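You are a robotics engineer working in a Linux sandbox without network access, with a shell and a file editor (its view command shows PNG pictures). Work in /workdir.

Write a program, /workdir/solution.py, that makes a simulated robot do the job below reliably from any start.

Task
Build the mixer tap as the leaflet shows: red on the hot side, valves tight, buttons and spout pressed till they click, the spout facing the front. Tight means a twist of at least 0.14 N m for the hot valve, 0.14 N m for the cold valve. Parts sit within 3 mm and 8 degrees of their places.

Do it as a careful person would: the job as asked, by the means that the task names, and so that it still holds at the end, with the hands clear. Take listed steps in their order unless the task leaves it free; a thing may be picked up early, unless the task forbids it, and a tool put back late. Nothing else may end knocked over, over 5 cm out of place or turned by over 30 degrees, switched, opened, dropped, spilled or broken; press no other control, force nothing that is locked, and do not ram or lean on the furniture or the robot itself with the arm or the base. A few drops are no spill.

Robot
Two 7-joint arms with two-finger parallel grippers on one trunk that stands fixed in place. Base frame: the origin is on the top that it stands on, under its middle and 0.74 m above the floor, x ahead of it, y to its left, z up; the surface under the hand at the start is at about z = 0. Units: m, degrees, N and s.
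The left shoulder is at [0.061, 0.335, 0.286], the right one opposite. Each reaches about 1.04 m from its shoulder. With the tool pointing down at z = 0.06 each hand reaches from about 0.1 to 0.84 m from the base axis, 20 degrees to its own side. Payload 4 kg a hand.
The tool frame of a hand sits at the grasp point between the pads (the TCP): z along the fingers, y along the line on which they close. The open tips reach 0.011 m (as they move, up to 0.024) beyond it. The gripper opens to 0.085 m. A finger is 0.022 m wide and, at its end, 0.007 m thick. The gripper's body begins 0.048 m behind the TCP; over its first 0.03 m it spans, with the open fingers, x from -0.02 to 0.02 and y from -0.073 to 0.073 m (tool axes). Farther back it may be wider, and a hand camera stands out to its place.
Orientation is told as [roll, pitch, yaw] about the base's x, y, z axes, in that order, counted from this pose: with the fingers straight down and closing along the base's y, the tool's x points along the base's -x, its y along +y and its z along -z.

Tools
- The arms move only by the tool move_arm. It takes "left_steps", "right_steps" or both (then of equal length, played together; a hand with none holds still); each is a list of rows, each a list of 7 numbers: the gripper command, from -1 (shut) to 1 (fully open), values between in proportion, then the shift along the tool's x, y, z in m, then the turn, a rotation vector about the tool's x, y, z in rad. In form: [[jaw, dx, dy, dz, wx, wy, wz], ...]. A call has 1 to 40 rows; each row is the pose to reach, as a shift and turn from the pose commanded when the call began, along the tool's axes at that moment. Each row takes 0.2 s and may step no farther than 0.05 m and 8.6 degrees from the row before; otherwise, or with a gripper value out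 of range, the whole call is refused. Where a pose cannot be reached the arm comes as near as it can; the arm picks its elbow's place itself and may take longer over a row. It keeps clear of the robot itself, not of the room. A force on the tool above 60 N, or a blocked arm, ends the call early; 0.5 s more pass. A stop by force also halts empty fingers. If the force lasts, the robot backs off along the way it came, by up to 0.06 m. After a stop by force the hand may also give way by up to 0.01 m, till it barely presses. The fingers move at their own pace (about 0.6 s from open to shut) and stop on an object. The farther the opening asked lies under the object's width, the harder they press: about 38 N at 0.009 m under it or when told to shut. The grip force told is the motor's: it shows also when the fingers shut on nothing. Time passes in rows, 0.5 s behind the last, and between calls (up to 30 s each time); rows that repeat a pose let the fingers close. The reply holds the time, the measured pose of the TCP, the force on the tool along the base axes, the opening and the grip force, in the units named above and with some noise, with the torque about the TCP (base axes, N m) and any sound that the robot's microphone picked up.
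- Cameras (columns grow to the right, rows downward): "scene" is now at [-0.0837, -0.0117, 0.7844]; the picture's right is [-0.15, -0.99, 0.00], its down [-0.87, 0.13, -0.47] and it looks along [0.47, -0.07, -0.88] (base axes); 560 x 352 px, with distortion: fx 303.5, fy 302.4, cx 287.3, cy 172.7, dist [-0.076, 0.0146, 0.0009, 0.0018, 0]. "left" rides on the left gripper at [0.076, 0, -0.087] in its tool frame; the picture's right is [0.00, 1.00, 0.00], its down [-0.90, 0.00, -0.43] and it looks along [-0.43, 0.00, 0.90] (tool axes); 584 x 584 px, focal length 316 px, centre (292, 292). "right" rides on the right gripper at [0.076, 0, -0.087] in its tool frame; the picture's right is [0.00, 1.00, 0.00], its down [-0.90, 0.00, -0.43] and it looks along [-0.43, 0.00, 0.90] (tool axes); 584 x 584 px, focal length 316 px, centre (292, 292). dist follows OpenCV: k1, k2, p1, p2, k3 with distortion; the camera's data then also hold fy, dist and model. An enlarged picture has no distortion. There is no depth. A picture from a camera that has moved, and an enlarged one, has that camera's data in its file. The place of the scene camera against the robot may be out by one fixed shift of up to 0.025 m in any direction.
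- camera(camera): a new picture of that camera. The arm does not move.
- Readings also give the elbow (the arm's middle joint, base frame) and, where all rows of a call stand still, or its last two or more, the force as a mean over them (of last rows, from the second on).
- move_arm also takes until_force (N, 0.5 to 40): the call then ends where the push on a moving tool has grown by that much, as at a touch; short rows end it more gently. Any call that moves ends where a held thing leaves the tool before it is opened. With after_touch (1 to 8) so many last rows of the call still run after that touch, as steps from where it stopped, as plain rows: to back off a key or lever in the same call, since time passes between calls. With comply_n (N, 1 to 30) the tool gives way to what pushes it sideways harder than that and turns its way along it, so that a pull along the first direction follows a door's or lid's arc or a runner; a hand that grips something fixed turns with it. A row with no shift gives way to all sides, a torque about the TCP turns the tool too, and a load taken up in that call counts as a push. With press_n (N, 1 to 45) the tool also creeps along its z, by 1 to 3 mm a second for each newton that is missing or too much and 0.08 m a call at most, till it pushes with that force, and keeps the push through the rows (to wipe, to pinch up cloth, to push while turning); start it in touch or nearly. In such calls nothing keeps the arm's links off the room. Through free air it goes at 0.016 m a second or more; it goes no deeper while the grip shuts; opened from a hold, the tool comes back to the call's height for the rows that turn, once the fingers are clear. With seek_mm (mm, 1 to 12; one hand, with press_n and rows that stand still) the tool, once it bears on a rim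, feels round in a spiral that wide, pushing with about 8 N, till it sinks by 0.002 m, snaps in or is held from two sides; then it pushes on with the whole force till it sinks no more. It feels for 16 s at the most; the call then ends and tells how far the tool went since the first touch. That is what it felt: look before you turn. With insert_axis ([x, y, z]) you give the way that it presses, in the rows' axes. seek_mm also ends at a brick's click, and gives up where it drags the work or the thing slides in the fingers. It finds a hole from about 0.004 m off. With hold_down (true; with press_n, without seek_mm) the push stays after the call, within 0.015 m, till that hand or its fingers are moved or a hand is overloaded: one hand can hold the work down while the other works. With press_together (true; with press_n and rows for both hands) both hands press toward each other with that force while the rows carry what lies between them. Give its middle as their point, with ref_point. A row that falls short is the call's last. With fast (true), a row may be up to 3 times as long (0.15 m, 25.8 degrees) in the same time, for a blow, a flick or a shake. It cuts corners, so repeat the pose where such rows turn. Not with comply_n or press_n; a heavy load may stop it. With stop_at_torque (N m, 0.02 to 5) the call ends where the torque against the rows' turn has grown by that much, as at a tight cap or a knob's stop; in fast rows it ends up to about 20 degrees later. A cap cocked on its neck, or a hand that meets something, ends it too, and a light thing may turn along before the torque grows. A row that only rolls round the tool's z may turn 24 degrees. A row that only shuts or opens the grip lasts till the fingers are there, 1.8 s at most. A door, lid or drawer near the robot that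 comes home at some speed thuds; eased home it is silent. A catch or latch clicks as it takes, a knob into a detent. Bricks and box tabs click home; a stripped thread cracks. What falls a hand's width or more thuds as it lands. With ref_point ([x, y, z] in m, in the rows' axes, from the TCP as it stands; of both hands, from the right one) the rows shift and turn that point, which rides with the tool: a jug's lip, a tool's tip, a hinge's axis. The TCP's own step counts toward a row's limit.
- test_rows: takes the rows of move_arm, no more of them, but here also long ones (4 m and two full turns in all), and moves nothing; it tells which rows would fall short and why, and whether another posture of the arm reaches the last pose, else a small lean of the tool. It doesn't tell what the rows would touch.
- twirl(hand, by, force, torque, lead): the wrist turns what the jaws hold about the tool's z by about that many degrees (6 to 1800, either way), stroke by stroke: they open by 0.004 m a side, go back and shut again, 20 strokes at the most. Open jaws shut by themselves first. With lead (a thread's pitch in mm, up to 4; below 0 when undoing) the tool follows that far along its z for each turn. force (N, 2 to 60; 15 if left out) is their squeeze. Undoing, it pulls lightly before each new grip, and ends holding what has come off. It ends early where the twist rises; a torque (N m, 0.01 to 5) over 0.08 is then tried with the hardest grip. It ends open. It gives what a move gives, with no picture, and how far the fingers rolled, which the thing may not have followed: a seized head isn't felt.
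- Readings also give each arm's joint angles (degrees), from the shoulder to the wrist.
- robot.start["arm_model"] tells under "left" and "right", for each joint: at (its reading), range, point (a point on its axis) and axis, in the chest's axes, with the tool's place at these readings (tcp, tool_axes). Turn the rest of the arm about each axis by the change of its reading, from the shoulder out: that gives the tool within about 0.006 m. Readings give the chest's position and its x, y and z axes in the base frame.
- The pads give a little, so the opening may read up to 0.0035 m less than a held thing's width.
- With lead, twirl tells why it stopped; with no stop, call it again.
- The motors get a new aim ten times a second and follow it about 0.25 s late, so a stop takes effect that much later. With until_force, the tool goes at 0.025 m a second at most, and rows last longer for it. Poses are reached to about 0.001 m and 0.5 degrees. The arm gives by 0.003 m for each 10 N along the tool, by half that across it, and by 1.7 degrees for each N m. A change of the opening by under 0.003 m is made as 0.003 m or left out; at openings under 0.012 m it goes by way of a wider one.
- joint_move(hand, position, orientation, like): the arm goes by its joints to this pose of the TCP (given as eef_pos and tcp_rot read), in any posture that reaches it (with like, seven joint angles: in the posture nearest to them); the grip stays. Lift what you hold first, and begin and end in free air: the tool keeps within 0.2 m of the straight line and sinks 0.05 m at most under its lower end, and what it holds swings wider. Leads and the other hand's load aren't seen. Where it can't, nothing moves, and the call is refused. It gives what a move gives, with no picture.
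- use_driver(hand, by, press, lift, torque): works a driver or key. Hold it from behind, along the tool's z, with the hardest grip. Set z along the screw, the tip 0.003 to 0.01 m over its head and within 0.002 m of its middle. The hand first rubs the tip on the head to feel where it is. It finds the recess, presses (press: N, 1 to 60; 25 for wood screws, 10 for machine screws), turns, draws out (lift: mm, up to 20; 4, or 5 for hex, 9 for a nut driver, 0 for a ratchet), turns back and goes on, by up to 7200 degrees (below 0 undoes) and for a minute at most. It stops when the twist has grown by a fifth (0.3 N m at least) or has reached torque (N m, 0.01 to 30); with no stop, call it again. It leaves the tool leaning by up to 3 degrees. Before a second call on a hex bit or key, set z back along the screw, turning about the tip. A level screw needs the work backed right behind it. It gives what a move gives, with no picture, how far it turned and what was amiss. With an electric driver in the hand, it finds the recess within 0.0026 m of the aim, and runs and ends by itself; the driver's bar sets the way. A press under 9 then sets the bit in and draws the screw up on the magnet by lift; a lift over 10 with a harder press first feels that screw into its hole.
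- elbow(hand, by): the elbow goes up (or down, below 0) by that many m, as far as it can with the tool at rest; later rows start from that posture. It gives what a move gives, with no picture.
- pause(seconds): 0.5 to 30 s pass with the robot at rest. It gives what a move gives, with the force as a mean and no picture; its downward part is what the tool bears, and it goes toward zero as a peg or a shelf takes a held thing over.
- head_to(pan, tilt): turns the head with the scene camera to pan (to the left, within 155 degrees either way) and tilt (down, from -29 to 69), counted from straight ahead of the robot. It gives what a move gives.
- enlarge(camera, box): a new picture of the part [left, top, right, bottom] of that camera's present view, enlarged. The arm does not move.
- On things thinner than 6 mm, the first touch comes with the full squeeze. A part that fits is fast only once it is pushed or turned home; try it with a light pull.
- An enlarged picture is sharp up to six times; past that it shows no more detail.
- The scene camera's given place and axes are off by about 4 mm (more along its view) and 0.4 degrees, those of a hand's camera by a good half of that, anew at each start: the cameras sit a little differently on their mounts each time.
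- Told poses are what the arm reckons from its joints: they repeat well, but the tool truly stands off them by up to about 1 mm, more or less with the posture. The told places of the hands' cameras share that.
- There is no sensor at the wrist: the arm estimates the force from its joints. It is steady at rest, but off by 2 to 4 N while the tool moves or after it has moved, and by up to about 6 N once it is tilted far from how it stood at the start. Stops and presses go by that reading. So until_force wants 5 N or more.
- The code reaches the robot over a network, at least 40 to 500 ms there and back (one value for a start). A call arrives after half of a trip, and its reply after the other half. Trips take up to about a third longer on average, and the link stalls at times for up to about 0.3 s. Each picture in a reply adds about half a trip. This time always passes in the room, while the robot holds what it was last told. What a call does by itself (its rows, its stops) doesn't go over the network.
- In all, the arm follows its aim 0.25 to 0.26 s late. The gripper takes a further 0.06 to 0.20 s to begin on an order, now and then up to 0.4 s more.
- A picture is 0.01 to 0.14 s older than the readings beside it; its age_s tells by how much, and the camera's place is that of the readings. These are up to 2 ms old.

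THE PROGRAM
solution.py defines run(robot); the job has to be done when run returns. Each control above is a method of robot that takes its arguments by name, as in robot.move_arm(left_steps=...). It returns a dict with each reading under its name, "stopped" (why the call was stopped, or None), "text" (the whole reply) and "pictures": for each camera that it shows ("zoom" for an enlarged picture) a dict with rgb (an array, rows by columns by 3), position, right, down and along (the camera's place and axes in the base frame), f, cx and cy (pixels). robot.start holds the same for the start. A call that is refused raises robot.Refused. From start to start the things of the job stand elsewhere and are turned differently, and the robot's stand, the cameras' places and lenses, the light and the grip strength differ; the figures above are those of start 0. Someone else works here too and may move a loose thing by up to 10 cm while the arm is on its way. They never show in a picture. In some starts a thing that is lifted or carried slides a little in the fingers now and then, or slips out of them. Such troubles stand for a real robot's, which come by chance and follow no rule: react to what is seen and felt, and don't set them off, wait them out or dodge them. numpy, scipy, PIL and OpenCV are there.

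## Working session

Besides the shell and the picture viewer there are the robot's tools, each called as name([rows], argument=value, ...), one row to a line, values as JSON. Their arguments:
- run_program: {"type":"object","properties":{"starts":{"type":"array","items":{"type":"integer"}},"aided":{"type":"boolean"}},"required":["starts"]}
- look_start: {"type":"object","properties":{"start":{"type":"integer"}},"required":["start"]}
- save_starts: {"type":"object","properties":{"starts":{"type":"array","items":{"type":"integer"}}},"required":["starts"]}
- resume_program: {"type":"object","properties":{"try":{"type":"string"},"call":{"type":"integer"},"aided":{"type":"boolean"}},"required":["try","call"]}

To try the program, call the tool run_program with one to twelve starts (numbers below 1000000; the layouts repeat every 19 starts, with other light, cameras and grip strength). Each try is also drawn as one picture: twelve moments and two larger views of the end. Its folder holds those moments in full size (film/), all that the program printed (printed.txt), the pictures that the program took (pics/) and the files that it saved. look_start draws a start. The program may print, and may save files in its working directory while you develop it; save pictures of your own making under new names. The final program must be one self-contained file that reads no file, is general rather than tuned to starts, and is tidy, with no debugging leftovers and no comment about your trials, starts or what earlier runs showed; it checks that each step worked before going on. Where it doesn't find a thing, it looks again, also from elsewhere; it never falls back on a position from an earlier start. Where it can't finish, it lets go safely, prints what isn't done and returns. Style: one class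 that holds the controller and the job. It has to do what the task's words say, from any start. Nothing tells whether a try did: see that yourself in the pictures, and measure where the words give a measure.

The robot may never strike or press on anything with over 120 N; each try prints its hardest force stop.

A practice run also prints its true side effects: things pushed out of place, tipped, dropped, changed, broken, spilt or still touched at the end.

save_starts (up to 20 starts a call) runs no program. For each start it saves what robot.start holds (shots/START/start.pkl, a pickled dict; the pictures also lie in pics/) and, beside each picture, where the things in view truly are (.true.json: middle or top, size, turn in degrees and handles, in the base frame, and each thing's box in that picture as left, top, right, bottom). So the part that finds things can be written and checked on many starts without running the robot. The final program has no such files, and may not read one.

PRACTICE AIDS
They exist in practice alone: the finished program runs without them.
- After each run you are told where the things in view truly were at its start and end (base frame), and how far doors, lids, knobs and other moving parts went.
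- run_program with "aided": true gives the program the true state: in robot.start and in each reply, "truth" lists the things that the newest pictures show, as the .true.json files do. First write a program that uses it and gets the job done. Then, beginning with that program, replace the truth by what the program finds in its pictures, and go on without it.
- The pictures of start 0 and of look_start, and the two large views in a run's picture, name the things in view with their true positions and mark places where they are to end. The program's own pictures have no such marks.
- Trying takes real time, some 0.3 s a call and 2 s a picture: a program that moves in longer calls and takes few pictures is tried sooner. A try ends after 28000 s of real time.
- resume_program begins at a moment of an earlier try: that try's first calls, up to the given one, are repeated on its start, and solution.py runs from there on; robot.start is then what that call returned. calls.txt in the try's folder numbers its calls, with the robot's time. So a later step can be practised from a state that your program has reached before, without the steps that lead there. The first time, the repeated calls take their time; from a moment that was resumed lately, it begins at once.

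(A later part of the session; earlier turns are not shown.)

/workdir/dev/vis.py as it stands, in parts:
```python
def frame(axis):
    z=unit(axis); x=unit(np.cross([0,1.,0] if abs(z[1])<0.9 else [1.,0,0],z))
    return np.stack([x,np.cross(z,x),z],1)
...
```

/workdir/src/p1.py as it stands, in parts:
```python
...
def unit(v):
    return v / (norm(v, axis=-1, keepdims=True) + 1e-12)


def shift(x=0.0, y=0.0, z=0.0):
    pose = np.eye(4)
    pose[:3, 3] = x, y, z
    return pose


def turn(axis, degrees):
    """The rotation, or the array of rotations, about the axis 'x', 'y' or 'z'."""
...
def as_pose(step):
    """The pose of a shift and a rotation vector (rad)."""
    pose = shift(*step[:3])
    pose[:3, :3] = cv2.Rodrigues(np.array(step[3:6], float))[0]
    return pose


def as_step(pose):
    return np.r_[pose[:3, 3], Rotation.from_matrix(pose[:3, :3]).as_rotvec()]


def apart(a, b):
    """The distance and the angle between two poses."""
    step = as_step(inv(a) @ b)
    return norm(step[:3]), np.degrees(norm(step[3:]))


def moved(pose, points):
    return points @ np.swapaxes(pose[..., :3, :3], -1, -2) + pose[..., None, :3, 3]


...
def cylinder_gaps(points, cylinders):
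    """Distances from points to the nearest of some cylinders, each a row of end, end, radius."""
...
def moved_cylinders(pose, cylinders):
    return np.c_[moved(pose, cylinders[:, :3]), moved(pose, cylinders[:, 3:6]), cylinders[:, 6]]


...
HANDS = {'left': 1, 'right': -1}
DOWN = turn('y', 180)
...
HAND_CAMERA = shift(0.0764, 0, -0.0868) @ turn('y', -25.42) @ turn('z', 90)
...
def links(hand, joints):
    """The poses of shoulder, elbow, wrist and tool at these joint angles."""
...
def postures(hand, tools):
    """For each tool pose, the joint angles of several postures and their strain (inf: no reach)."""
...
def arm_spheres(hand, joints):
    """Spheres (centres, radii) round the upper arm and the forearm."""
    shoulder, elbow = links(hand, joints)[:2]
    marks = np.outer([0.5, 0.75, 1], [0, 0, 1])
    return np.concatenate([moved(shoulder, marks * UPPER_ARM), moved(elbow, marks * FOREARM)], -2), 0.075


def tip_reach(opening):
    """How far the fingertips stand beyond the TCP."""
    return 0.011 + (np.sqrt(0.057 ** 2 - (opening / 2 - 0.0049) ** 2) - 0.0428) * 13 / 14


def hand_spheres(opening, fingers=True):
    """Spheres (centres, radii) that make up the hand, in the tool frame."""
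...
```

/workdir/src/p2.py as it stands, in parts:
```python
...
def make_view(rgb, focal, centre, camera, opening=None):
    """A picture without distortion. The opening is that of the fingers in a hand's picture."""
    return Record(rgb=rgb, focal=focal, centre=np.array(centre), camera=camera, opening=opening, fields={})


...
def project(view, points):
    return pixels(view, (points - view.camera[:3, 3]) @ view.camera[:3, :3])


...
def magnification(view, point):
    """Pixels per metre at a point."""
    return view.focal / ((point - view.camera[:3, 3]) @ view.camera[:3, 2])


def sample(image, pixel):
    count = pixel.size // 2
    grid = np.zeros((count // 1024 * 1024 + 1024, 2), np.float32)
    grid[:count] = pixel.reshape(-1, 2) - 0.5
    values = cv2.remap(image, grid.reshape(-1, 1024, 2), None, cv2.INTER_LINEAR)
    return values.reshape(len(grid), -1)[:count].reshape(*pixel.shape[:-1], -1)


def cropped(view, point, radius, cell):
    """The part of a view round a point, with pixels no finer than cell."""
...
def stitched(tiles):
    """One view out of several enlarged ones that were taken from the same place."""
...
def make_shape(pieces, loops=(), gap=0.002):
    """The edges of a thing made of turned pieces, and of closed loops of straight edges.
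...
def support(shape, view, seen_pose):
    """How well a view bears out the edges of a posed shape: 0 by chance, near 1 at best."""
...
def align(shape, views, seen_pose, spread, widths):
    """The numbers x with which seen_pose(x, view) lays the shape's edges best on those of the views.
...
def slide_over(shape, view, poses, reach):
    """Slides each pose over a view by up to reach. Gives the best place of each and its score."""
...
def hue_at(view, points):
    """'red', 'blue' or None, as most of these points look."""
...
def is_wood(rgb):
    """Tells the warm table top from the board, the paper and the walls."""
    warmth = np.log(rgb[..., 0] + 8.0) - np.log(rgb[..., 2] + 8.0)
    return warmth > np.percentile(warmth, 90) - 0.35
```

```bash
cd /workdir && cat > src/p3.py <<'E'

# ------------------------------------------------------------------------ the tap and its bench
# The bench frame lies on the table under the middle of the tap body, with the front toward -x.
# A part's frame lies in the middle of its foot, with z up along its axis.

HERE = np.eye(4)
SEAT_SPAN = 0.076
BOARD_MIDDLE, BOARD_SIZE = 0.06, (0.26, 0.68)
SIDE_WALL, BACK_WALL, FRONT_EDGE = 0.595, 0.43, -0.365
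LEAFLET_FOOT, LEAFLET_SLOPE, LEAFLET_WIDTH, LEAFLET_TOP = 0.205, 54, 0.42, 0.27
# Blocks that stand on the table, as middle x and y, half sizes and top: board, body, plate, cradle.
BLOCKS = np.array([(60, 0, 130, 340, 12), (0, 0, 45, 125, 38), (0, 0, 28, 104, 48),
                   (90.5, 94, 17, 4, 20), (90.5, 23, 17, 4, 20), (135, -34, 4, 17, 20)]) / 1000


def upright(x, y, *steps):
    """Cylinders on one upright axis, each given as radius, foot and top in mm."""
    return [(x, y, foot, x, y, top, radius) for radius, foot, top in steps]


POSTS = np.array(upright(0, 0, (16, 0, 78)) + [
    post for side in (-1, 1) for post in
    upright(0, 76 * side, (18.3, 0, 66), (11, 0, 68.8)) + upright(-25, 185 * side, (15, 0, 21), (11, 0, 25))
    + upright(50, 185 * side, (12.5, 0, 28.5)) + upright(60, 275 * side, (4, 0, 24))]) / 1000

SEAT = [(8.5, 46, 0), (19, 46, 0), (19, 64.5), (17.5, 66), (11, 66, 0.7), (11, 68.3, 0.7), (10.5, 68.8, 0.7),
        (9, 68.8), (8.5, 68.3)]
SOCKET = [(8.5, 46, 0), (16, 46, 0), (16, 76.8), (14.8, 78), (9.7, 78), (8.5, 76.8)]
WASHER = [(11.5, 0), (17, 0), (17, 4), (11.5, 4)]
VALVE = [(0, 0), (7, 0, 0.5), (8, 1, 0.5), (8, 14.5, 0.5), (14.5, 14.5, 0), (15, 15), (15, 17.5), (14, 18, 0, 0),
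         (14, 32, 0, 0), (13.75, 32), (13.75, 34.3), (13, 35), (4, 35, 0.5), (4, 62, 0.5), (3, 63, 0.5), (0, 63)]
COVER = [(19.7, 0), (23.5, 0), (23.5, 3.8), (21.8, 6), (21.8, 35, 0), (21, 38, 0), (18.7, 40.3), (18.7, 41.3),
         (16.5, 42), (12, 47), (5.2, 47), (5.2, 44, 0.5), (19.7, 36, 0)]
HUB = [(5.7, 0), (9.8, 0), (11, 1.2), (11, 16.8), (9.8, 18), (5.7, 18), (4.5, 16.8), (4.5, 1.2)]
SPOKE = [(0, 10), (4.2, 10, 0), (3.3, 19, 0), (5, 22, 0), (5.5, 24.5, 0), (5, 26.5, 0), (3.5, 28.5, 0.5), (0, 28.5)]
BUTTON = [(4.2, 0), (9.9, 0, 0.5), (10.5, 0.6), (10.5, 6.3), (9.6, 7, 0.7, 0), (9.6, 8.6, 0, 0), (10.5, 8.8),
          (10.5, 10.2), (8.3, 12), (0, 12), (0, 6), (4.2, 6, 0)]
RING = [(17, 0), (24, 0), (24, 8), (19.5, 14), (17, 14)]
RISER = [(0, 0), (7, 0), (8, 1), (8, 6), (8, 8.5), (8, 13.5), (8, 16), (8, 22, 0.5), (12.5, 22, 0.5), (13.5, 23),
         (13.5, 27), (12.5, 28), (10, 28, 0.5), (10, 135, 0), (0, 135)]
OUTLET = [(0, 0), (10.5, 0), (11.5, 1), (11.5, 18), (0, 18)]
BEND = [(0, -6.5), (10, -6.5, 0), (10, 6.5, 0), (0, 6.5)]

BOSSES = [(SOCKET, HERE), (SEAT, shift(y=SEAT_SPAN)), (SEAT, shift(y=-SEAT_SPAN))]
SPOKES = [(SPOKE, shift(z=0.0115) @ turn('z', a) @ turn('y', 90)) for a in (0, 90, 180, 270)]
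ARC = [(BEND, shift(-0.045, 0, 0.135) @ turn('y', -a) @ shift(0.045)) for a in np.arange(7.5, 180, 15)]
SPOUT = [(RISER, HERE), (OUTLET, shift(-0.09, 0, 0.112))] + ARC

BODY = make_shape(BOSSES)
BENCH = make_shape(BOSSES, [[(x + dx * a, y + dy * b, top) for a, b in ((-1, -1), (1, -1), (1, 1), (-1, 1))]
                            for x, y, dx, dy, top in 1000 * BLOCKS[:2]], gap=0.003)
BOSS = {0: make_shape([(SOCKET, HERE)]), 1: make_shape([(SEAT, HERE)])}
DOTS = {side: np.array([(-35.6 + x, 91.5 * side + y, 38) for x, y in product((-2, 0, 2), repeat=2)]) / 1000
        for side in (-1, 1)}

LEANS = (0, 10, 20, 32, 45, 55, 65, 80, 90, 115, 125, 135)


def grips(spins, width, height, depths, leans=LEANS, shifts=(0,), cost=0):
    """Ways to hold a part, each with the tool's pose in the part's frame.

    The jaws close across the part's axis, at the given height and spin. The fingers lean from that
    axis, reach past it by one of the depths, and may be shifted sideways (all in mm).
    """
    return [Record(width=width / 1000, lean=lean,
                   cost=cost + 1.5 * min(abs(lean), 90) + 25 * depths.index(depth) + 3 * abs(aside),
                   tool=(turn('z', spin) @ shift(z=height / 1000) @ turn('y', lean) @ DOWN
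                         @ shift(aside / 1000, 0, depth / 1000 - tip_reach(width / 1000))))
            for spin, lean, depth, aside in product(spins, sorted({*leans, *(-a for a in leans)}), depths, shifts)
            if lean or not aside]


def make_kind(name, pieces, solids, holds, home, entry, tilts, spins=(0,), period=15, tint=None, **traits):
    """A kind of part.

    home and entry are the heights of its foot when it sits, and where it first meets the tap. It may
    rest at the tilts and spins given, and looks the same after a spin by period. tint is radius and
    height of a coloured ring on it.
    """
    shape = make_shape(pieces)
    size = norm(shape.hull - shape.middle, axis=1).max()
    cell = float(np.clip(size / 30, 0.0006, 0.002))
    rests = [turn('z', heading) @ turn('y', tilt) @ turn('z', spin) for tilt, spin in product(tilts, spins)
             for heading in np.linspace(0, 360, int(1.3 * np.sin(np.radians(tilt)) * size / cell * 0.7 + 1), False)]
    ring = None if tint is None else moved(turn('z', np.arange(0, 360, 20)), np.array([tint[0], 0, tint[1]]) / 1000)[:, 0]
    traits = {'aligned': False, 'fastening': None, 'flat': False, 'slack': 0.002, 'anchor': shape.middle, **traits}
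    return Record(name=name, shape=shape, size=size, cell=cell, solids=np.array(solids) / 1000, rests=np.array(rests),
                  grips=holds, home=home / 1000, entry=entry / 1000, period=period, tint=ring, **traits)


ASIDE = (0, -6, 6)
KINDS = {kind.name: kind for kind in (
    make_kind('washer', [(WASHER, HERE)], upright(0, 0, (17, 0, 4)),
              grips([0], 34, 2, (1.6, 1, 0.4), LEANS[:4], ASIDE), 66, 68.8, (0, 20, 40, 60),
              tint=(14.3, 4), flat=True, slack=0.0013),
    make_kind('valve', [(VALVE, HERE)], upright(0, 0, (8, 0, 15), (15.5, 14.5, 35), (4, 35, 63)),
              grips([0, 60, 120], 27.5, 26, (6, 3), LEANS[:9]), 61, 70, (0, 72, 90, 108),
              period=180, tint=(13.75, 33.5), fastening='thread', slack=0.003),
    make_kind('cover', [(COVER, HERE)], upright(0, 0, (23.5, 0, 6), (21.8, 6, 42), (14, 42, 47)),
              grips([0], 47, 28, (10, 5)), 48, 119.5, (0, 15, 30, 45, 90, 180)),
    make_kind('handle', [(HUB, HERE)] + SPOKES,
              upright(0, 0, (11, 0, 18)) + [(-28.5, 0, 11.5, 28.5, 0, 11.5, 5.5), (0, -28.5, 11.5, 0, 28.5, 11.5, 5.5)],
              grips([45], 36, 11.5, (8.5, 5), LEANS[:2]) + grips([0], 57, 11.5, (7, 4), LEANS, ASIDE, cost=30),
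              95, 119.5, (0, 15, 30, 45, 150, 180), range(0, 90, 15), period=90, aligned=True, flat=True),
    make_kind('button', [(BUTTON, HERE)], upright(0, 0, (10.5, 0, 12)),
              grips([0], 21, 6, (4.2, 2.5), LEANS, ASIDE), 114, 119.5, (0, 25, 90, 180),
              tint=(9.6, 11), fastening='snap', flat=True, slack=0.003),
    make_kind('ring', [(RING, HERE)], upright(0, 0, (24, 0, 14)),
              grips([0], 48, 6, (4, 2.5), LEANS, ASIDE), 48, 78, (0, 15, 30, 45, 160, 180), flat=True),
    make_kind('spout', SPOUT,
              upright(0, 0, (8, 0, 22), (13.5, 22, 28), (10, 28, 135)) + upright(-90, 0, (11.5, 112, 135))
              + [(*1000 * moved(pose, np.array([[0, 0, -0.007], [0, 0, 0.007]])).ravel(), 10) for _, pose in ARC],
              grips([-90, 90], 20, 83, (12, 8), (32, 40, 50, 65, 90)), 56, 78, (90,), (-90, 90),
              period=360, aligned=True, fastening='snap', slack=0.004, anchor=np.array([0, 0, 0.018])))}

E
cat > src/p4.py <<'E'

# ----------------------------------------------------------------------------------- the job

TOUCH = 7            # N of push that count as a touch
TIGHT = 0.3          # N m: well over the twist asked for, as the wrist feels it only roughly
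THREAD_PITCH = 1.5   # mm
THREAD_TRAVEL = 0.0045
STAND_OFF = 0.05     # how far the open hand waits behind a grasp
CONVINCING = 0.42    # support from which a part counts as seen


class TapBuilder:
    """Drives the two arms and the cameras, and builds the tap with them."""

    def __init__(self, robot):
        self.robot = robot
        self.readings = robot.start
        self.lenses = robot.start['pictures']
        self.mounts = {camera: HERE for camera in ('scene', *HANDS)}
        self.jaws = {hand: FULLY_OPEN for hand in HANDS}
        self.parked = set()
        self.hand = 'left'
        self.held = None
        self.clicked = False
        self.bench = None
        self.bench_for = {}
        self.leaflet = 0.0
        self.hot_side = None
        self.parts = []
        self.steps = []

    # ---- controls and readings

    def call(self, control, **arguments):
        reply = getattr(self.robot, control)(**arguments)
        self.readings = {**self.readings, **reply}
        sounds = [line for line in reply['text'].splitlines() if line.startswith('heard')]
        self.clicked |= any('snap' in sound or 'click' in sound for sound in sounds)
        if self.held and ('left the tool' in (reply['stopped'] or '') or self.opening() < 0.003):
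            self.held = None
            raise RuntimeError('it slipped out of the fingers')
        return reply

    def tool(self, hand=None):
        hand = hand or self.hand
        pose = shift(*self.readings[hand + '_eef_pos'])
        pose[:3, :3] = Rotation.from_euler('xyz', self.readings[hand + '_tcp_rot'], degrees=True).as_matrix()
        return pose @ DOWN

    def joints(self, hand=None):
        return np.array(self.readings[(hand or self.hand) + '_joint angles'], float)

    def opening(self, hand=None):
        return self.readings[(hand or self.hand) + '_opening']

    def play(self, steps, **options):
        """Moves the working hand through these shifts and turns. Tells why it stopped, if it did."""
        jaw = float(np.clip(2 * self.jaws[self.hand] / FULLY_OPEN - 1, -1, 1))
        self.parked.discard(self.hand)
        rows = [[jaw, *map(float, step)] for step in steps]
        return self.call('move_arm', **{self.hand + '_steps': rows}, **options)['stopped']

    def set_jaws(self, opening):
        if abs(opening - self.jaws[self.hand]) > 0.001:
            self.jaws[self.hand] = opening
            self.play(np.zeros((1, 6)))

    def slide(self, goal, stride=0.03, rest=0, **options):
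        """Moves the tool straight to a pose. Tells why it stopped, if it did."""
        way = as_step(inv(self.tool()) @ goal)
        count = int(min(max(norm(way[:3]) / stride, np.degrees(norm(way[3:])) / 7) + 1, 38))
        stopped = self.play([way * min(k / count, 1) for k in range(1, count + rest + 1)], **options)
        if not options and (stopped or apart(self.tool(), goal)[0] > 0.008):
            raise RuntimeError(f'the arm did not get there ({stopped})')
        return stopped

    def settle(self, goal):
        """Slides to a pose, and takes out what error remains."""
        self.slide(goal, 0.02, rest=2)
        distance, angle = apart(self.tool(), goal)
        if distance > 0.0004 or angle > 0.6:
            self.slide(goal, rest=1)

    def feel(self, goal, force=TOUCH):
        """Creeps to a pose, or as far as a touch. Tells whether it touched."""
        return bool(self.slide(goal, 0.003, until_force=force))

    # ---- keeping clear of things

    def floor(self, points):
        """The height of what lies under these points: table, board or tap body."""
        local = moved(inv(self.bench), points)[..., None, :2]
        return ((abs(local - BLOCKS[:, :2]) < BLOCKS[:, 2:4]).all(-1) * BLOCKS[:, 4]).max(-1)

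    def things(self, without=None):
        """Cylinders round the posts of the bench and round the parts."""
        return np.concatenate([moved_cylinders(self.bench, POSTS)] + [
            moved_cylinders(part.pose, part.kind.solids) for part in self.parts if part is not without])

    def clearance(self, hand, centres, radii, without=None):
        """The least gap between a group of spheres (the last axis of groups) and anything around."""
        other = 'left' if hand == 'right' else 'right'
        shoulder, elbow, wrist, tool = (link[:3, 3] for link in links(other, self.joints(other)))
        cylinders = np.r_[TRUNK, [np.r_[a + 0.05 * unit(a - b), b + 0.03 * unit(b - a), radius] for a, b, radius in
                                  ((shoulder, elbow, 0.06), (elbow, wrist, 0.06), (wrist, tool, 0.095))]]
        gaps = centres[..., 2]
        if self.bench is not None:
            cylinders = np.r_[cylinders, self.things(without)]
            x, y, z = np.moveaxis(moved(inv(self.bench), centres), -1, 0)
            slope = np.radians(LEAFLET_SLOPE)
            leaflet = np.maximum(np.maximum((LEAFLET_FOOT - x) * np.sin(slope) + z * np.cos(slope), z - LEAFLET_TOP),
                                 abs(y - self.leaflet) - LEAFLET_WIDTH / 2 - 0.02)
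            gaps = np.min([z, SIDE_WALL - 0.01 - abs(y), BACK_WALL - 0.01 - x, leaflet] + [
                np.maximum(np.maximum(abs(x - bx) - dx, abs(y - by) - dy), z - top) for bx, by, dx, dy, top in BLOCKS], 0)
        points = centres.reshape(-1, 3)
        ends = cylinders[:, :6].reshape(-1, 2, 3)
        near = ((ends.min(1) < points.max(0) + 0.18) & (ends.max(1) > points.min(0) - 0.18)).all(1)
        return (np.minimum(gaps, cylinder_gaps(centres, cylinders[near])) - radii).min(-1)

    def headroom(self, part, pose):
        """How far a part has to rise from this pose to be clear above its neighbours."""
        hull, things = moved(pose, part.kind.shape.hull), self.things(part)
        near = norm(things[:, None, 3:5] - hull[:, :2], axis=2).min(1) < 0.05 + things[:, 6]
        return max(np.max(things[near][:, [2, 5]], initial=0) - hull[:, 2].min() + 0.02, 0.04)

    def workable(self, hand, stations, without=None):
        """Which of several courses the hand can follow, each through (tool poses, opening) stations.

        Gives the indices of these courses, and for each its joint angles at the first station and
        their strain, posture by posture.
        """
        index = np.flatnonzero(stations[0][0][:, 2, 2] < 0.1)
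        for tools, opening in stations[::-1]:
            if len(index):
                centres, radii = hand_spheres(opening)
                index = index[self.clearance(hand, moved(tools[index], centres), radii, without) > 0.0001]
        if not len(index):
            return index, np.zeros((0, 7)), np.zeros(0)
        joints, strain = map(np.array, zip(*(postures(hand, tools[index]) for tools, _ in stations)))
        strain = np.where(abs(joints - joints[0])[..., 4:].max((0, -1)) < 75, strain.max(0), np.inf)
        course, posture = np.nonzero(np.isfinite(strain))
        if len(course):
            free = self.clearance(hand, *arm_spheres(hand, joints[:, course, posture][[0, -1]])).min(0) > 0
            course, posture = course[free], posture[free]
        return index[course], joints[0, course, posture], strain[course, posture]

    def margin_on(self, route):
        """By how much a route through these joint angles keeps more clearance than it needs."""
        path = np.concatenate([np.linspace(a, b, int(abs(b - a).max() / 3) + 2) for a, b in zip(route, route[1:])])
        tools = links(self.hand, path)[3]
        tools[:, :3, 3] += np.linspace(self.tool()[:3, 3] - tools[0, :3, 3], 0, len(path))
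        centres, radii = hand_spheres(self.opening())
        if self.held:
            load = moved(self.held.in_hand, self.held.part.kind.shape.hull)
            centres, radii = np.r_[centres, load], np.r_[radii, np.full(len(load), 0.003)]
        gaps = np.minimum(self.clearance(self.hand, moved(tools, centres), radii, self.held and self.held.part),
                          self.clearance(self.hand, *arm_spheres(self.hand, path)) + 0.015)
        return gaps.min() - min(0.015, gaps[0] - 0.003, gaps[-1] - 0.003)

    def routes_to(self, goal):
        """Routes from the present joint angles to others: straight, raised at its ends, or past the rest pose."""
        def nearest(tool, joints):
            options, strain = (a[0] for a in postures(self.hand, tool[None]))
            cost = abs(options - joints).max(1) + 0.2 * strain
            return [options[cost.argmin()]] if np.isfinite(cost.min()) else []

        def raised(joints, rise):
            return nearest(shift(z=rise) @ links(self.hand, joints)[3], joints) if rise else []

        start = self.joints()
        for first, last in sorted(product((0, 0.05, 0.1, 0.18), repeat=2), key=lambda r: sum(r) + 0.1 * all(r)):
            yield [start, *raised(start, first), *raised(goal, last), goal]
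        for rise in (0, 0.1):
            yield [start, *raised(start, rise), *nearest(self.rest_pose(), goal), *raised(goal, rise), goal]

    def travel(self, tool, joints):
        """Takes the working hand through free air to a pose, in the posture given."""
        distance, angle = apart(self.tool(), tool)
        if distance < 0.02 and angle < 15 and abs(joints - self.joints()).max() < 30:
            self.slide(tool, rest=1)
            return
        route = next((route for route in self.routes_to(joints) if self.margin_on(route) >= 0), None)
        if route is None:
            raise RuntimeError('there is no free way for the arm')
        stops = [q for a, b in zip(route, route[1:]) for q in np.linspace(a, b, int(abs(b - a).max() / 110) + 2)[1:]]
        self.parked.discard(self.hand)
        for stop in stops:
            pose = tool if stop is stops[-1] else links(self.hand, stop)[3]
            orientation = Rotation.from_matrix((pose @ DOWN)[:3, :3]).as_euler('xyz', degrees=True)
            try:
                reply = self.call('joint_move', hand=self.hand, position=pose[:3, 3].tolist(),
                                  orientation=orientation.tolist(), like=stop.tolist())
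            except self.robot.Refused:
                self.slide(pose)
            else:
                if reply['stopped']:
                    raise RuntimeError(reply['stopped'])

    def reach(self, tools, costs=0):
        """Travels to the handiest of these tool poses."""
        index, joints, strain = self.workable(self.hand, [(tools, self.opening())])
        if not len(index):
            raise RuntimeError('that is out of reach')
        best = (abs(joints - self.joints()).max(1) + strain + (np.zeros(len(tools)) + costs)[index]).argmin()
        self.travel(tools[index[best]], joints[best])

    def rest_pose(self):
        side = HANDS[self.hand]
        return shift(0.38, 0.36 * side, 0.36) @ turn('z', 90 * side) @ DOWN

    def park(self, *hands):
        for hand in sorted(set(hands) - self.parked, key=lambda hand: hand != self.hand):
            self.hand = hand
            self.reach(self.rest_pose()[None])
            self.parked.add(hand)

    def work_with(self, hand):
        self.park(*set(HANDS) - {hand})
        self.hand = hand

    def hand_near(self, point):
        return 'left' if point[1] > self.bench[1, 3] / 2 else 'right'

    # ---- looking

    def enlarged(self, camera, box):
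        picture = self.call('enlarge', camera=camera, box=[int(edge) for edge in box])['pictures']['zoom']
        told = np.eye(4)
        told[:3] = np.c_[picture['right'], picture['down'], picture['along'], picture['position']]
        return make_view(picture['rgb'], picture['f'], (picture['cx'], picture['cy']), told @ self.mounts[camera],
                         self.opening(camera) if camera in HANDS else None)

    def mosaic(self, camera, low, high, zoom):
        """A sharp view of the part of a camera's picture between two corners."""
        size = np.array(self.lenses[camera]['rgb'].shape[1::-1])
        tile = size // zoom
        low = np.clip(low, 0, size - tile)
        last = np.clip(high - tile, low, size - tile)
        counts = np.ceil((last - low) / (tile - 12)).astype(int) + 1
        return stitched([self.enlarged(camera, (x, y, x + tile[0], y + tile[1]))
                         for x, y in product(*(np.linspace(*span).astype(int) for span in zip(low, last, counts)))])

    def box_round(self, point, radius):
        """The box in the working hand's picture round a point, or None if it is not well in view."""
        lens = self.lenses[self.hand]
        view = make_view(None, lens['f'], (lens['cx'], lens['cy']), self.tool() @ HAND_CAMERA)
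        middle, size = project(view, point), min(lens['rgb'].shape[:2])
        half = int(np.clip(1.15 * radius * magnification(view, point), size / 12 + 1, size / 2))
        if (abs(middle - size / 2) > 0.45 * size).any():
            return None
        middle = np.clip(middle, half, size - half).astype(int)
        return np.r_[middle - half, middle + half]

    def close_up(self, point, radius):
        box = self.box_round(point, radius)
        if box is None:
            raise RuntimeError('it is out of the picture')
        return self.enlarged(self.hand, box)

    def aim_at(self, point, radius, earlier=()):
        """Brings the hand camera to bear on a point, from another side than the earlier views."""
        ray = np.array([-0.22, 0, 0.975])
        tools, costs = [], []
        for yaw, pitch, roll, far in product(range(0, 360, 30), (-35, 0, 25), (-30, 0, 30), (0, 0.07)):
            tool = turn('z', yaw) @ turn('y', pitch) @ turn('x', roll) @ DOWN
            sight = tool[:3, :3] @ ray
            tool[:3, 3] = point - (0.14 + 1.4 * radius + far) * sight - tool[:3, :3] @ HAND_CAMERA[:3, 3]
            alike = max([sight @ unit(point - view.camera[:3, 3]) for view in earlier], default=0)
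            tools.append(tool)
            costs.append(0.8 * (abs(pitch) + abs(roll)) + 400 * far + 2000 * max(alike - 0.87, 0))
        self.reach(np.array(tools), costs)
        self.call('pause', seconds=0.5)

    # ---- finding the bench

    def find_bench(self):
        """Finds the board, the body and the leaflet roughly, with the scene camera."""
        self.park(*HANDS)
        self.call('head_to', pan=0, tilt=62)
        self.call('pause', seconds=0.5)
        view = self.enlarged('scene', (0, 0, *self.lenses['scene']['rgb'].shape[1::-1]))
        cell = 0.005
        grid = np.moveaxis(np.mgrid[-0.05:0.8:cell, -0.7:0.7:cell, 0.012:0.013][..., 0], 0, -1)
        wood = is_wood(sample(view.rgb, project(view, grid))).astype(float)
        inner, outer = (ndimage.uniform_filter(wood, (np.add(BOARD_SIZE, rim) / cell).astype(int)) for rim in (0, 0.06))
        x, y, _ = grid[np.unravel_index((outer - inner).argmax(), wood.shape)]
        guesses = shift(x, y) @ turn('z', np.arange(-20, 21, 2)) @ shift(-BOARD_MIDDLE)
        poses, scores = slide_over(BENCH, view, guesses, 0.04)
        pose, (seen,) = fit(BENCH, [view], poses[scores.argmax()], [0.02] * 3 + [0.003, 0.003, 0.03], (8, 5, 3, 2))
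        if seen < 0.3:
            raise RuntimeError('the board is not to be seen')
        self.bench = shift(*pose[:2, 3]) @ turn('z', np.degrees(np.arctan2(pose[1, 0], pose[0, 0])))
        across = np.arange(-0.5, 0.5, cell)
        paper = ~is_wood(sample(view.rgb, project(view, moved(pose, np.c_[0 * across + 0.26, across, 0 * across + 0.02]))))
        self.leaflet = across[ndimage.uniform_filter1d(paper * 1.0, int(LEAFLET_WIDTH / cell), mode='constant').argmax()]
        return view, pose

    def calibrate(self, hand):
        """Finds how this hand's camera sits on its mount, and the body as this arm reckons it."""
        self.work_with(hand)
        side, views = HANDS[hand], []
        self.mounts[hand] = HERE
        for y, z, yaw in ((0.06, 0.25, 90), (0.05, 0.16, 15), (0.07, 0.16, 165), (0, 0.25, 165)):
            self.reach((self.bench @ shift(0, side * y, z) @ turn('z', side * yaw) @ DOWN)[None])
            self.call('pause', seconds=0.5)
            middle = moved(self.bench, np.array([0, side * 0.035, 0.065]))[0]
            views.append(self.close_up(middle, 0.075 if views else 0.12))
            if len(views) == 1:
                (pose,), _ = slide_over(BODY, cropped(views[0], middle, 0.16, 0.001), self.bench[None], 0.04)
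                self.bench, _ = fit(BODY, views, pose, [0.005, 0.005, 1e-4, 1e-5, 1e-5, 0.01], (3, 2, 1))

        def seen_pose(x, view):
            return inv(view.camera @ as_pose(x)) @ self.bench @ as_pose(np.r_[x[6:9], 0, 0, x[9]])

        x = align(BODY, views, seen_pose, [0.003] * 3 + [0.005] * 3 + [0.004, 0.004, 0.0005, 0.01], (3, 2, 1.5, 1, 0.6, 0.4))
        if min(support(BODY, view, seen_pose(x, view)) for view in views) < CONVINCING:
            raise RuntimeError('the tap body is not to be seen clearly')
        self.mounts[hand] = as_pose(x)
        self.bench = self.bench_for[hand] = self.bench @ as_pose(np.r_[x[6:9], 0, 0, x[9]])
        hues = [hue_at(view, moved(self.bench, DOTS[side])) for view in views]
        if any(hues):
            self.hot_side = side if hues.count('red') > hues.count('blue') else -side

    def get_bearings(self):
        view, bench_in_view = self.find_bench()
        for hand in ('right', 'left'):
            self.calibrate(hand)
        if self.hot_side is None:
            raise RuntimeError('the red and blue dots are not to be seen')
        self.mounts['scene'] = inv(view.camera) @ self.bench @ inv(bench_in_view) @ view.camera @ self.mounts['scene']
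        self.mounts['scene'] = inv(view.camera @ inv(self.mounts['scene'])) @ view.camera if False else self.mounts['scene']

E
```

```text
(no output)
```

```bash
cd /workdir && python3 - <<'E'
import pickle,numpy as np,re,json,glob,os
exec(open('/workdir/src/p1.py').read())
np.set_printoptions(precision=1,suppress=True,linewidth=200)
for d in ('005_start8','005_start9','006_start8','006_start12'):
    for l in open(f'runs/{d}/printed.txt'):
        m=re.match(r'(\w+) up ([lr]) \S+ (\[.*?\]) (\[.*?\])',l)
        if m and os.path.exists(f'runs/{d}/{m[1]}h.json'):
            p=json.load(open(f'runs/{d}/{m[1]}h.json')); T=shift(*eval(m[3])); T[:3,:3]=Rotation.from_euler('xyz',eval(m[4]),degrees=True).as_matrix(); T=T@DOWN
            C=np.eye(4); C[:3]=np.c_[p['right'],p['down'],p['along'],p['position']]
            print(d,m[1],m[2],as_step(inv(T@HAND_CAMERA)@C)*1e3)
    st=pickle.load(open(f"shots/{d.split('start')[1]}/start.pkl",'rb'))
    for h in HANDS:
        T=shift(*st[h+'_eef_pos']); T[:3,:3]=Rotation.from_euler('xyz',st[h+'_tcp_rot'],degrees=True).as_matrix(); T=T@DOWN
        p=st['pictures'][h]; C=np.eye(4); C[:3]=np.c_[p['right'],p['down'],p['along'],p['position']]
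        print('  start',h,as_step(inv(T@HAND_CAMERA)@C)*1e3)
print([round(pickle.load(open(f"shots/{s}/start.pkl",'rb'))['pictures']['scene']['f']) for s in range(19)])
E
```

```text
005_start8 washer l [ 0.6  0.6  0.9 -1.4 -2.5  0.7]
005_start8 valve l [-0.4  0.7  1.5  0.4 -0.4  2.5]
005_start8 cover l [-0.6  1.1  1.1  0.7  0.5  1.7]
005_start8 handle l [ 0.3  1.   1.4  1.3 -2.5  1.4]
005_start8 button l [ 0.6  0.7  0.8 -1.6 -3.3 -0.2]
005_start8 ring l [ 0.5  1.   0.8 -0.6 -2.5  0.1]
  start left [ 0.6 -0.1  0.5 -3.8 -1.4  0.9]
  start right [ 0.5  0.1 -0.  -3.9 -0.1  0.9]
005_start9 washer l [ 0.9 -0.6  0.8 -1.2 -2.2 -0.6]
005_start9 valve l [0.9 1.  1.3 1.1 0.  1.9]
005_start9 cover l [ 1.3  1.2  1.2  1.  -0.6  0.6]
005_start9 handle l [ 1.1  0.8  1.2  0.7 -0.1  0.2]
005_start9 button l [ 0.8 -0.5  0.7 -1.9 -2.4  0.4]
005_start9 ring l [ 0.8 -0.4  0.5 -0.6 -1.6  0. ]
  start left [-0.9 -0.6  0.7 -3.9 -1.7  1.4]
  start right [-0.4 -0.2 -0.2 -3.7  0.1  1.1]
006_start8 ring r [-0.5  0.1  0.3 -1.9  2.2  2.2]
  start left [ 0.6 -0.1  0.5 -3.8 -1.4  0.9]
  start right [ 0.5  0.1 -0.  -3.9 -0.1  0.9]
006_start12 ring r [ 0.5  0.4  0.3 -2.7 -0.6  1.2]
  start left [ 0.6  0.9  1.  -0.6 -1.4 -0. ]
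  start right [ 0.4  1.5  0.1 -0.4 -0.6  1.1]
[304, 295, 276, 295, 241, 318, 303, 293, 287, 293, 317, 270, 276, 250, 256, 262, 274, 319, 320]
```

```bash
cd /workdir && python3 - <<'E'
import pickle,numpy as np
exec(open('/workdir/src/p1.py').read())
np.set_printoptions(precision=2,suppress=True,linewidth=200)
D=[]
for s in range(19):
    st=pickle.load(open(f'shots/{s}/start.pkl','rb'))
    for h in HANDS:
        T=shift(*st[h+'_eef_pos']); T[:3,:3]=Rotation.from_euler('xyz',st[h+'_tcp_rot'],degrees=True).as_matrix(); T=T@DOWN
        p=st['pictures'][h]; C=np.eye(4); C[:3]=np.c_[p['right'],p['down'],p['along'],p['position']]
        d=as_step(inv(T)@C@inv(HAND_CAMERA))*1e3; D.append(d)
D=np.array(D); print(D.mean(0),D.std(0)); print(D[::2].mean(0),D[1::2].mean(0)); print(np.corrcoef(D[::2].T,D[1::2].T).diagonal(6))
E
```

```text
[-0.73 -0.    0.11 -0.13 -1.58  0.27] [0.69 0.61 0.44 0.9  1.17 0.88]
[-0.68 -0.02  0.51  0.03 -1.6   0.3 ] [-0.78  0.02 -0.29 -0.29 -1.56  0.24]
[0.8  0.87 0.28 0.64 0.86 0.81]
```

```bash
cd /workdir; ls; wc -l src/*.py; cat src/p1.py
```

```text
dev
mont.py
pics
runs
shots
solution.py
src
start0
v
  186 src/p1.py
  291 src/p2.py
  115 src/p3.py
  332 src/p4.py
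  924 total
"""Builds the mixer tap that the leaflet shows.

Parts are found by fitting their drawn edges to the pictures, taken with a grasp that is planned
for wherever they lie, and put home by sight and touch. Each one is looked at again before the
next step begins.

Poses are 4 x 4 matrices. Lengths are in m and angles in degrees; the drawings of parts are in mm.
A RuntimeError stands for a setback from which a step may start over.
"""
from itertools import product
from types import SimpleNamespace as Record

import cv2
import numpy as np
from numpy.linalg import inv, norm
from scipy import ndimage
from scipy.spatial.transform import Rotation


# ---------------------------------------------------------------------------------- geometry

def unit(v):
    return v / (norm(v, axis=-1, keepdims=True) + 1e-12)


def shift(x=0.0, y=0.0, z=0.0):
    pose = np.eye(4)
    pose[:3, 3] = x, y, z
    return pose


def turn(axis, degrees):
    """The rotation, or the array of rotations, about the axis 'x', 'y' or 'z'."""
    angle = np.radians(degrees)
    i, j = {'x': (1, 2), 'y': (2, 0), 'z': (0, 1)}[axis]
    pose = np.zeros(np.shape(angle) + (4, 4)) + np.eye(4)
    pose[..., i, i] = pose[..., j, j] = np.cos(angle)
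    pose[..., j, i], pose[..., i, j] = np.sin(angle), -np.sin(angle)
    return pose


def as_pose(step):
    """The pose of a shift and a rotation vector (rad)."""
    pose = shift(*step[:3])
    pose[:3, :3] = cv2.Rodrigues(np.array(step[3:6], float))[0]
    return pose


def as_step(pose):
    return np.r_[pose[:3, 3], Rotation.from_matrix(pose[:3, :3]).as_rotvec()]


def apart(a, b):
    """The distance and the angle between two poses."""
    step = as_step(inv(a) @ b)
    return norm(step[:3]), np.degrees(norm(step[3:]))


def moved(pose, points):
    return points @ np.swapaxes(pose[..., :3, :3], -1, -2) + pose[..., None, :3, 3]


def tilt_of(pose):
    return np.degrees(np.arccos(np.clip(pose[..., 2, 2], -1, 1)))


def wrapped(degrees, period=360):
    return (degrees + period / 2) % period - period / 2


def cylinder_gaps(points, cylinders):
    """Distances from points to the nearest of some cylinders, each a row of end, end, radius."""
    middle, span = (cylinders[:, :3] + cylinders[:, 3:6]) / 2, cylinders[:, 3:6] - cylinders[:, :3]
    axis = unit(span)
    along = points @ axis.T - (middle * axis).sum(1)
    square = (points ** 2).sum(-1)[..., None] - 2 * points @ middle.T + (middle ** 2).sum(1)
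    side = np.sqrt(np.maximum(square - along ** 2, 0)) - cylinders[:, 6]
    end = abs(along) - norm(span, axis=1) / 2
    outside = np.hypot(np.maximum(side, 0), np.maximum(end, 0))
    return (outside + np.minimum(np.maximum(side, end), 0)).min(-1, initial=1.0)


def moved_cylinders(pose, cylinders):
    return np.c_[moved(pose, cylinders[:, :3]), moved(pose, cylinders[:, 3:6]), cylinders[:, 6]]


# --------------------------------------------------------------------------------- the robot

HANDS = {'left': 1, 'right': -1}
DOWN = turn('y', 180)
SHOULDER, UPPER_ARM, FOREARM, WRIST_TO_TCP = np.array([0.06, 0.33, 0.285]), 0.4208, 0.3143, 0.3095
JOINT_LOW = np.array([-160, -115, -160, 20, -160, -108, -163])
JOINT_HIGH = np.array([160, 115, 160, 139, 160, 108, 163])
SWIVELS = np.array([0, -15, 15, -32, 32, -55, 55])
FULLY_OPEN = 0.085
HAND_CAMERA = shift(0.0764, 0, -0.0868) @ turn('y', -25.42) @ turn('z', 90)
TRUNK = np.array([[0, 0, 0, -0.05, 0, 0.85, 0.07],
                  [0.06, 0.33, 0, 0.06, 0.33, 0.34, 0.06],
                  [0.06, -0.33, 0, 0.06, -0.33, 0.34, 0.06]])


def mirrored(hand, pose):
    """The right arm is the mirror image of the left one."""
    mirror = np.diag([1.0, HANDS[hand], 1.0, 1.0])
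    return mirror @ pose @ mirror


def links(hand, joints):
    """The poses of shoulder, elbow, wrist and tool at these joint angles."""
    j = np.moveaxis(joints, -1, 0)
    shoulder = shift(*SHOULDER) @ turn('z', -j[0]) @ turn('y', j[1]) @ turn('z', j[2])
    elbow = shoulder @ shift(z=UPPER_ARM) @ turn('y', j[3])
    wrist = elbow @ shift(z=FOREARM) @ turn('z', j[4]) @ turn('y', j[5]) @ turn('z', j[6] + 180)
    return [mirrored(hand, link) for link in (shoulder, elbow, wrist, wrist @ shift(z=WRIST_TO_TCP))]


def zyz_angles(pose):
    return np.stack([np.degrees(np.arctan2(pose[..., 1, 2], pose[..., 0, 2])), tilt_of(pose),
                     np.degrees(np.arctan2(pose[..., 2, 1], -pose[..., 2, 0]))], -1)


def postures(hand, tools):
    """For each tool pose, the joint angles of several postures and their strain (inf: no reach)."""
    tools = mirrored(hand, tools)[:, None]
    x, y, z = np.moveaxis(tools[..., :3, 3] - WRIST_TO_TCP * tools[..., :3, 2] - SHOULDER, -1, 0)
    cosine = (x * x + y * y + z * z - UPPER_ARM ** 2 - FOREARM ** 2) / (2 * UPPER_ARM * FOREARM)
    bend = np.arccos(np.clip(cosine, -1, 1))
    lead = np.arctan2(FOREARM * np.sin(bend), UPPER_ARM + FOREARM * np.cos(bend))
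    upper = (turn('z', np.degrees(np.arctan2(y, x))) @ turn('y', np.degrees(np.arctan2(np.hypot(x, y), z)))
             @ turn('z', SWIVELS) @ turn('y', -np.degrees(lead)))
    bend = np.degrees(bend) + 0 * SWIVELS
    shoulder = zyz_angles(upper)
    shoulder = np.where(abs(shoulder[..., 2:]) > 90, shoulder * [1, -1, 1] + [180, 0, 180], shoulder)
    wrist = zyz_angles(np.swapaxes(upper @ turn('y', bend), -1, -2) @ tools) - [0, 0, 180]
    joints = np.concatenate([shoulder * [-1, 1, 1], bend[..., None], wrist], -1)
    joints = wrapped(np.concatenate([joints, joints * [1, 1, 1, 1, 1, -1, 1] + [0, 0, 0, 0, 180, 0, 180]], 1))
    room = np.minimum(joints - JOINT_LOW, JOINT_HIGH - joints)
    strain = (0.4 * abs(np.tile(SWIVELS, 2)) + np.maximum([20, 20, 20, 5, 50, 15, 20] - room, 0).sum(-1)
              + 2 * np.maximum(18 - abs(joints[..., 5]), 0))
    return joints, np.where(room.min(-1) > 0, strain, np.inf)


def arm_spheres(hand, joints):
    """Spheres (centres, radii) round the upper arm and the forearm."""
    shoulder, elbow = links(hand, joints)[:2]
    marks = np.outer([0.5, 0.75, 1], [0, 0, 1])
    return np.concatenate([moved(shoulder, marks * UPPER_ARM), moved(elbow, marks * FOREARM)], -2), 0.075


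def tip_reach(opening):
    """How far the fingertips stand beyond the TCP."""
    return 0.011 + (np.sqrt(0.057 ** 2 - (opening / 2 - 0.0049) ** 2) - 0.0428) * 13 / 14


def hand_spheres(opening, fingers=True):
    """Spheres (centres, radii) that make up the hand, in the tool frame."""
    half, tip = 500 * opening, 1000 * tip_reach(opening)
    balls = [(0, 0, -z, 50) for z in (180, 220, 265, 310)] + [(0, 0, -105, 43), (0, 0, -140, 45)]
    balls += [(0, y, -68, 21) for y in (-22, 0, 22)] + [(55, y, -145, 27) for y in (-25, 0, 25)]
    balls += [(78, 0, -95, 24), (48, 0, -110, 24), (-40, 0, -90, 22)]
    for x, side in product((-7, 7), (-1, 1)):
        balls += [(x, side * (48 + half / 4), -62, 16), (x, side * (34 + half * 0.6), -44, 13),
                  (x, side * (half + 16), tip - 50, 12)]
    if fingers:
        for x, side in product((-1, 0, 1), (-1, 1)):
            balls += [(11 * x, side * (half + y), tip, 0) for y in (0, 7)]
            balls += [((11 - r) * x, side * (half + r), tip - back, r)
                      for back, r in ((4, 3.5), (11, 4), (19, 5), (28, 6.5), (38, 8.5))]
    balls = np.array(balls) / 1000
    return balls[:, :3], balls[:, 3]


def behind_fingers(points, opening):
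    """Which of these points, in the hand camera's frame, the fingers hide."""
    half, tip = opening / 2, tip_reach(opening)
    eye = HAND_CAMERA[:3, 3]
    rays = points @ HAND_CAMERA[:3, :3].T + 1e-9
    rays[:, 1] = abs(rays[:, 1])
    hidden = np.zeros(len(points), bool)
    for low, high in (((-0.012, half - 0.0005, tip - 0.04), (0.012, half + 0.011, tip + 0.001)),
                      ((-0.021, half - 0.004, -0.07), (0.021, half + 0.035, tip - 0.036)),
                      ((-0.021, -0.001, -0.1), (0.021, 0.075, -0.046))):
        a, b = (low - eye) / rays, (high - eye) / rays
        hidden |= np.minimum(a, b).max(1) < np.minimum(np.maximum(a, b).min(1), 1.02)
    return hidden
```

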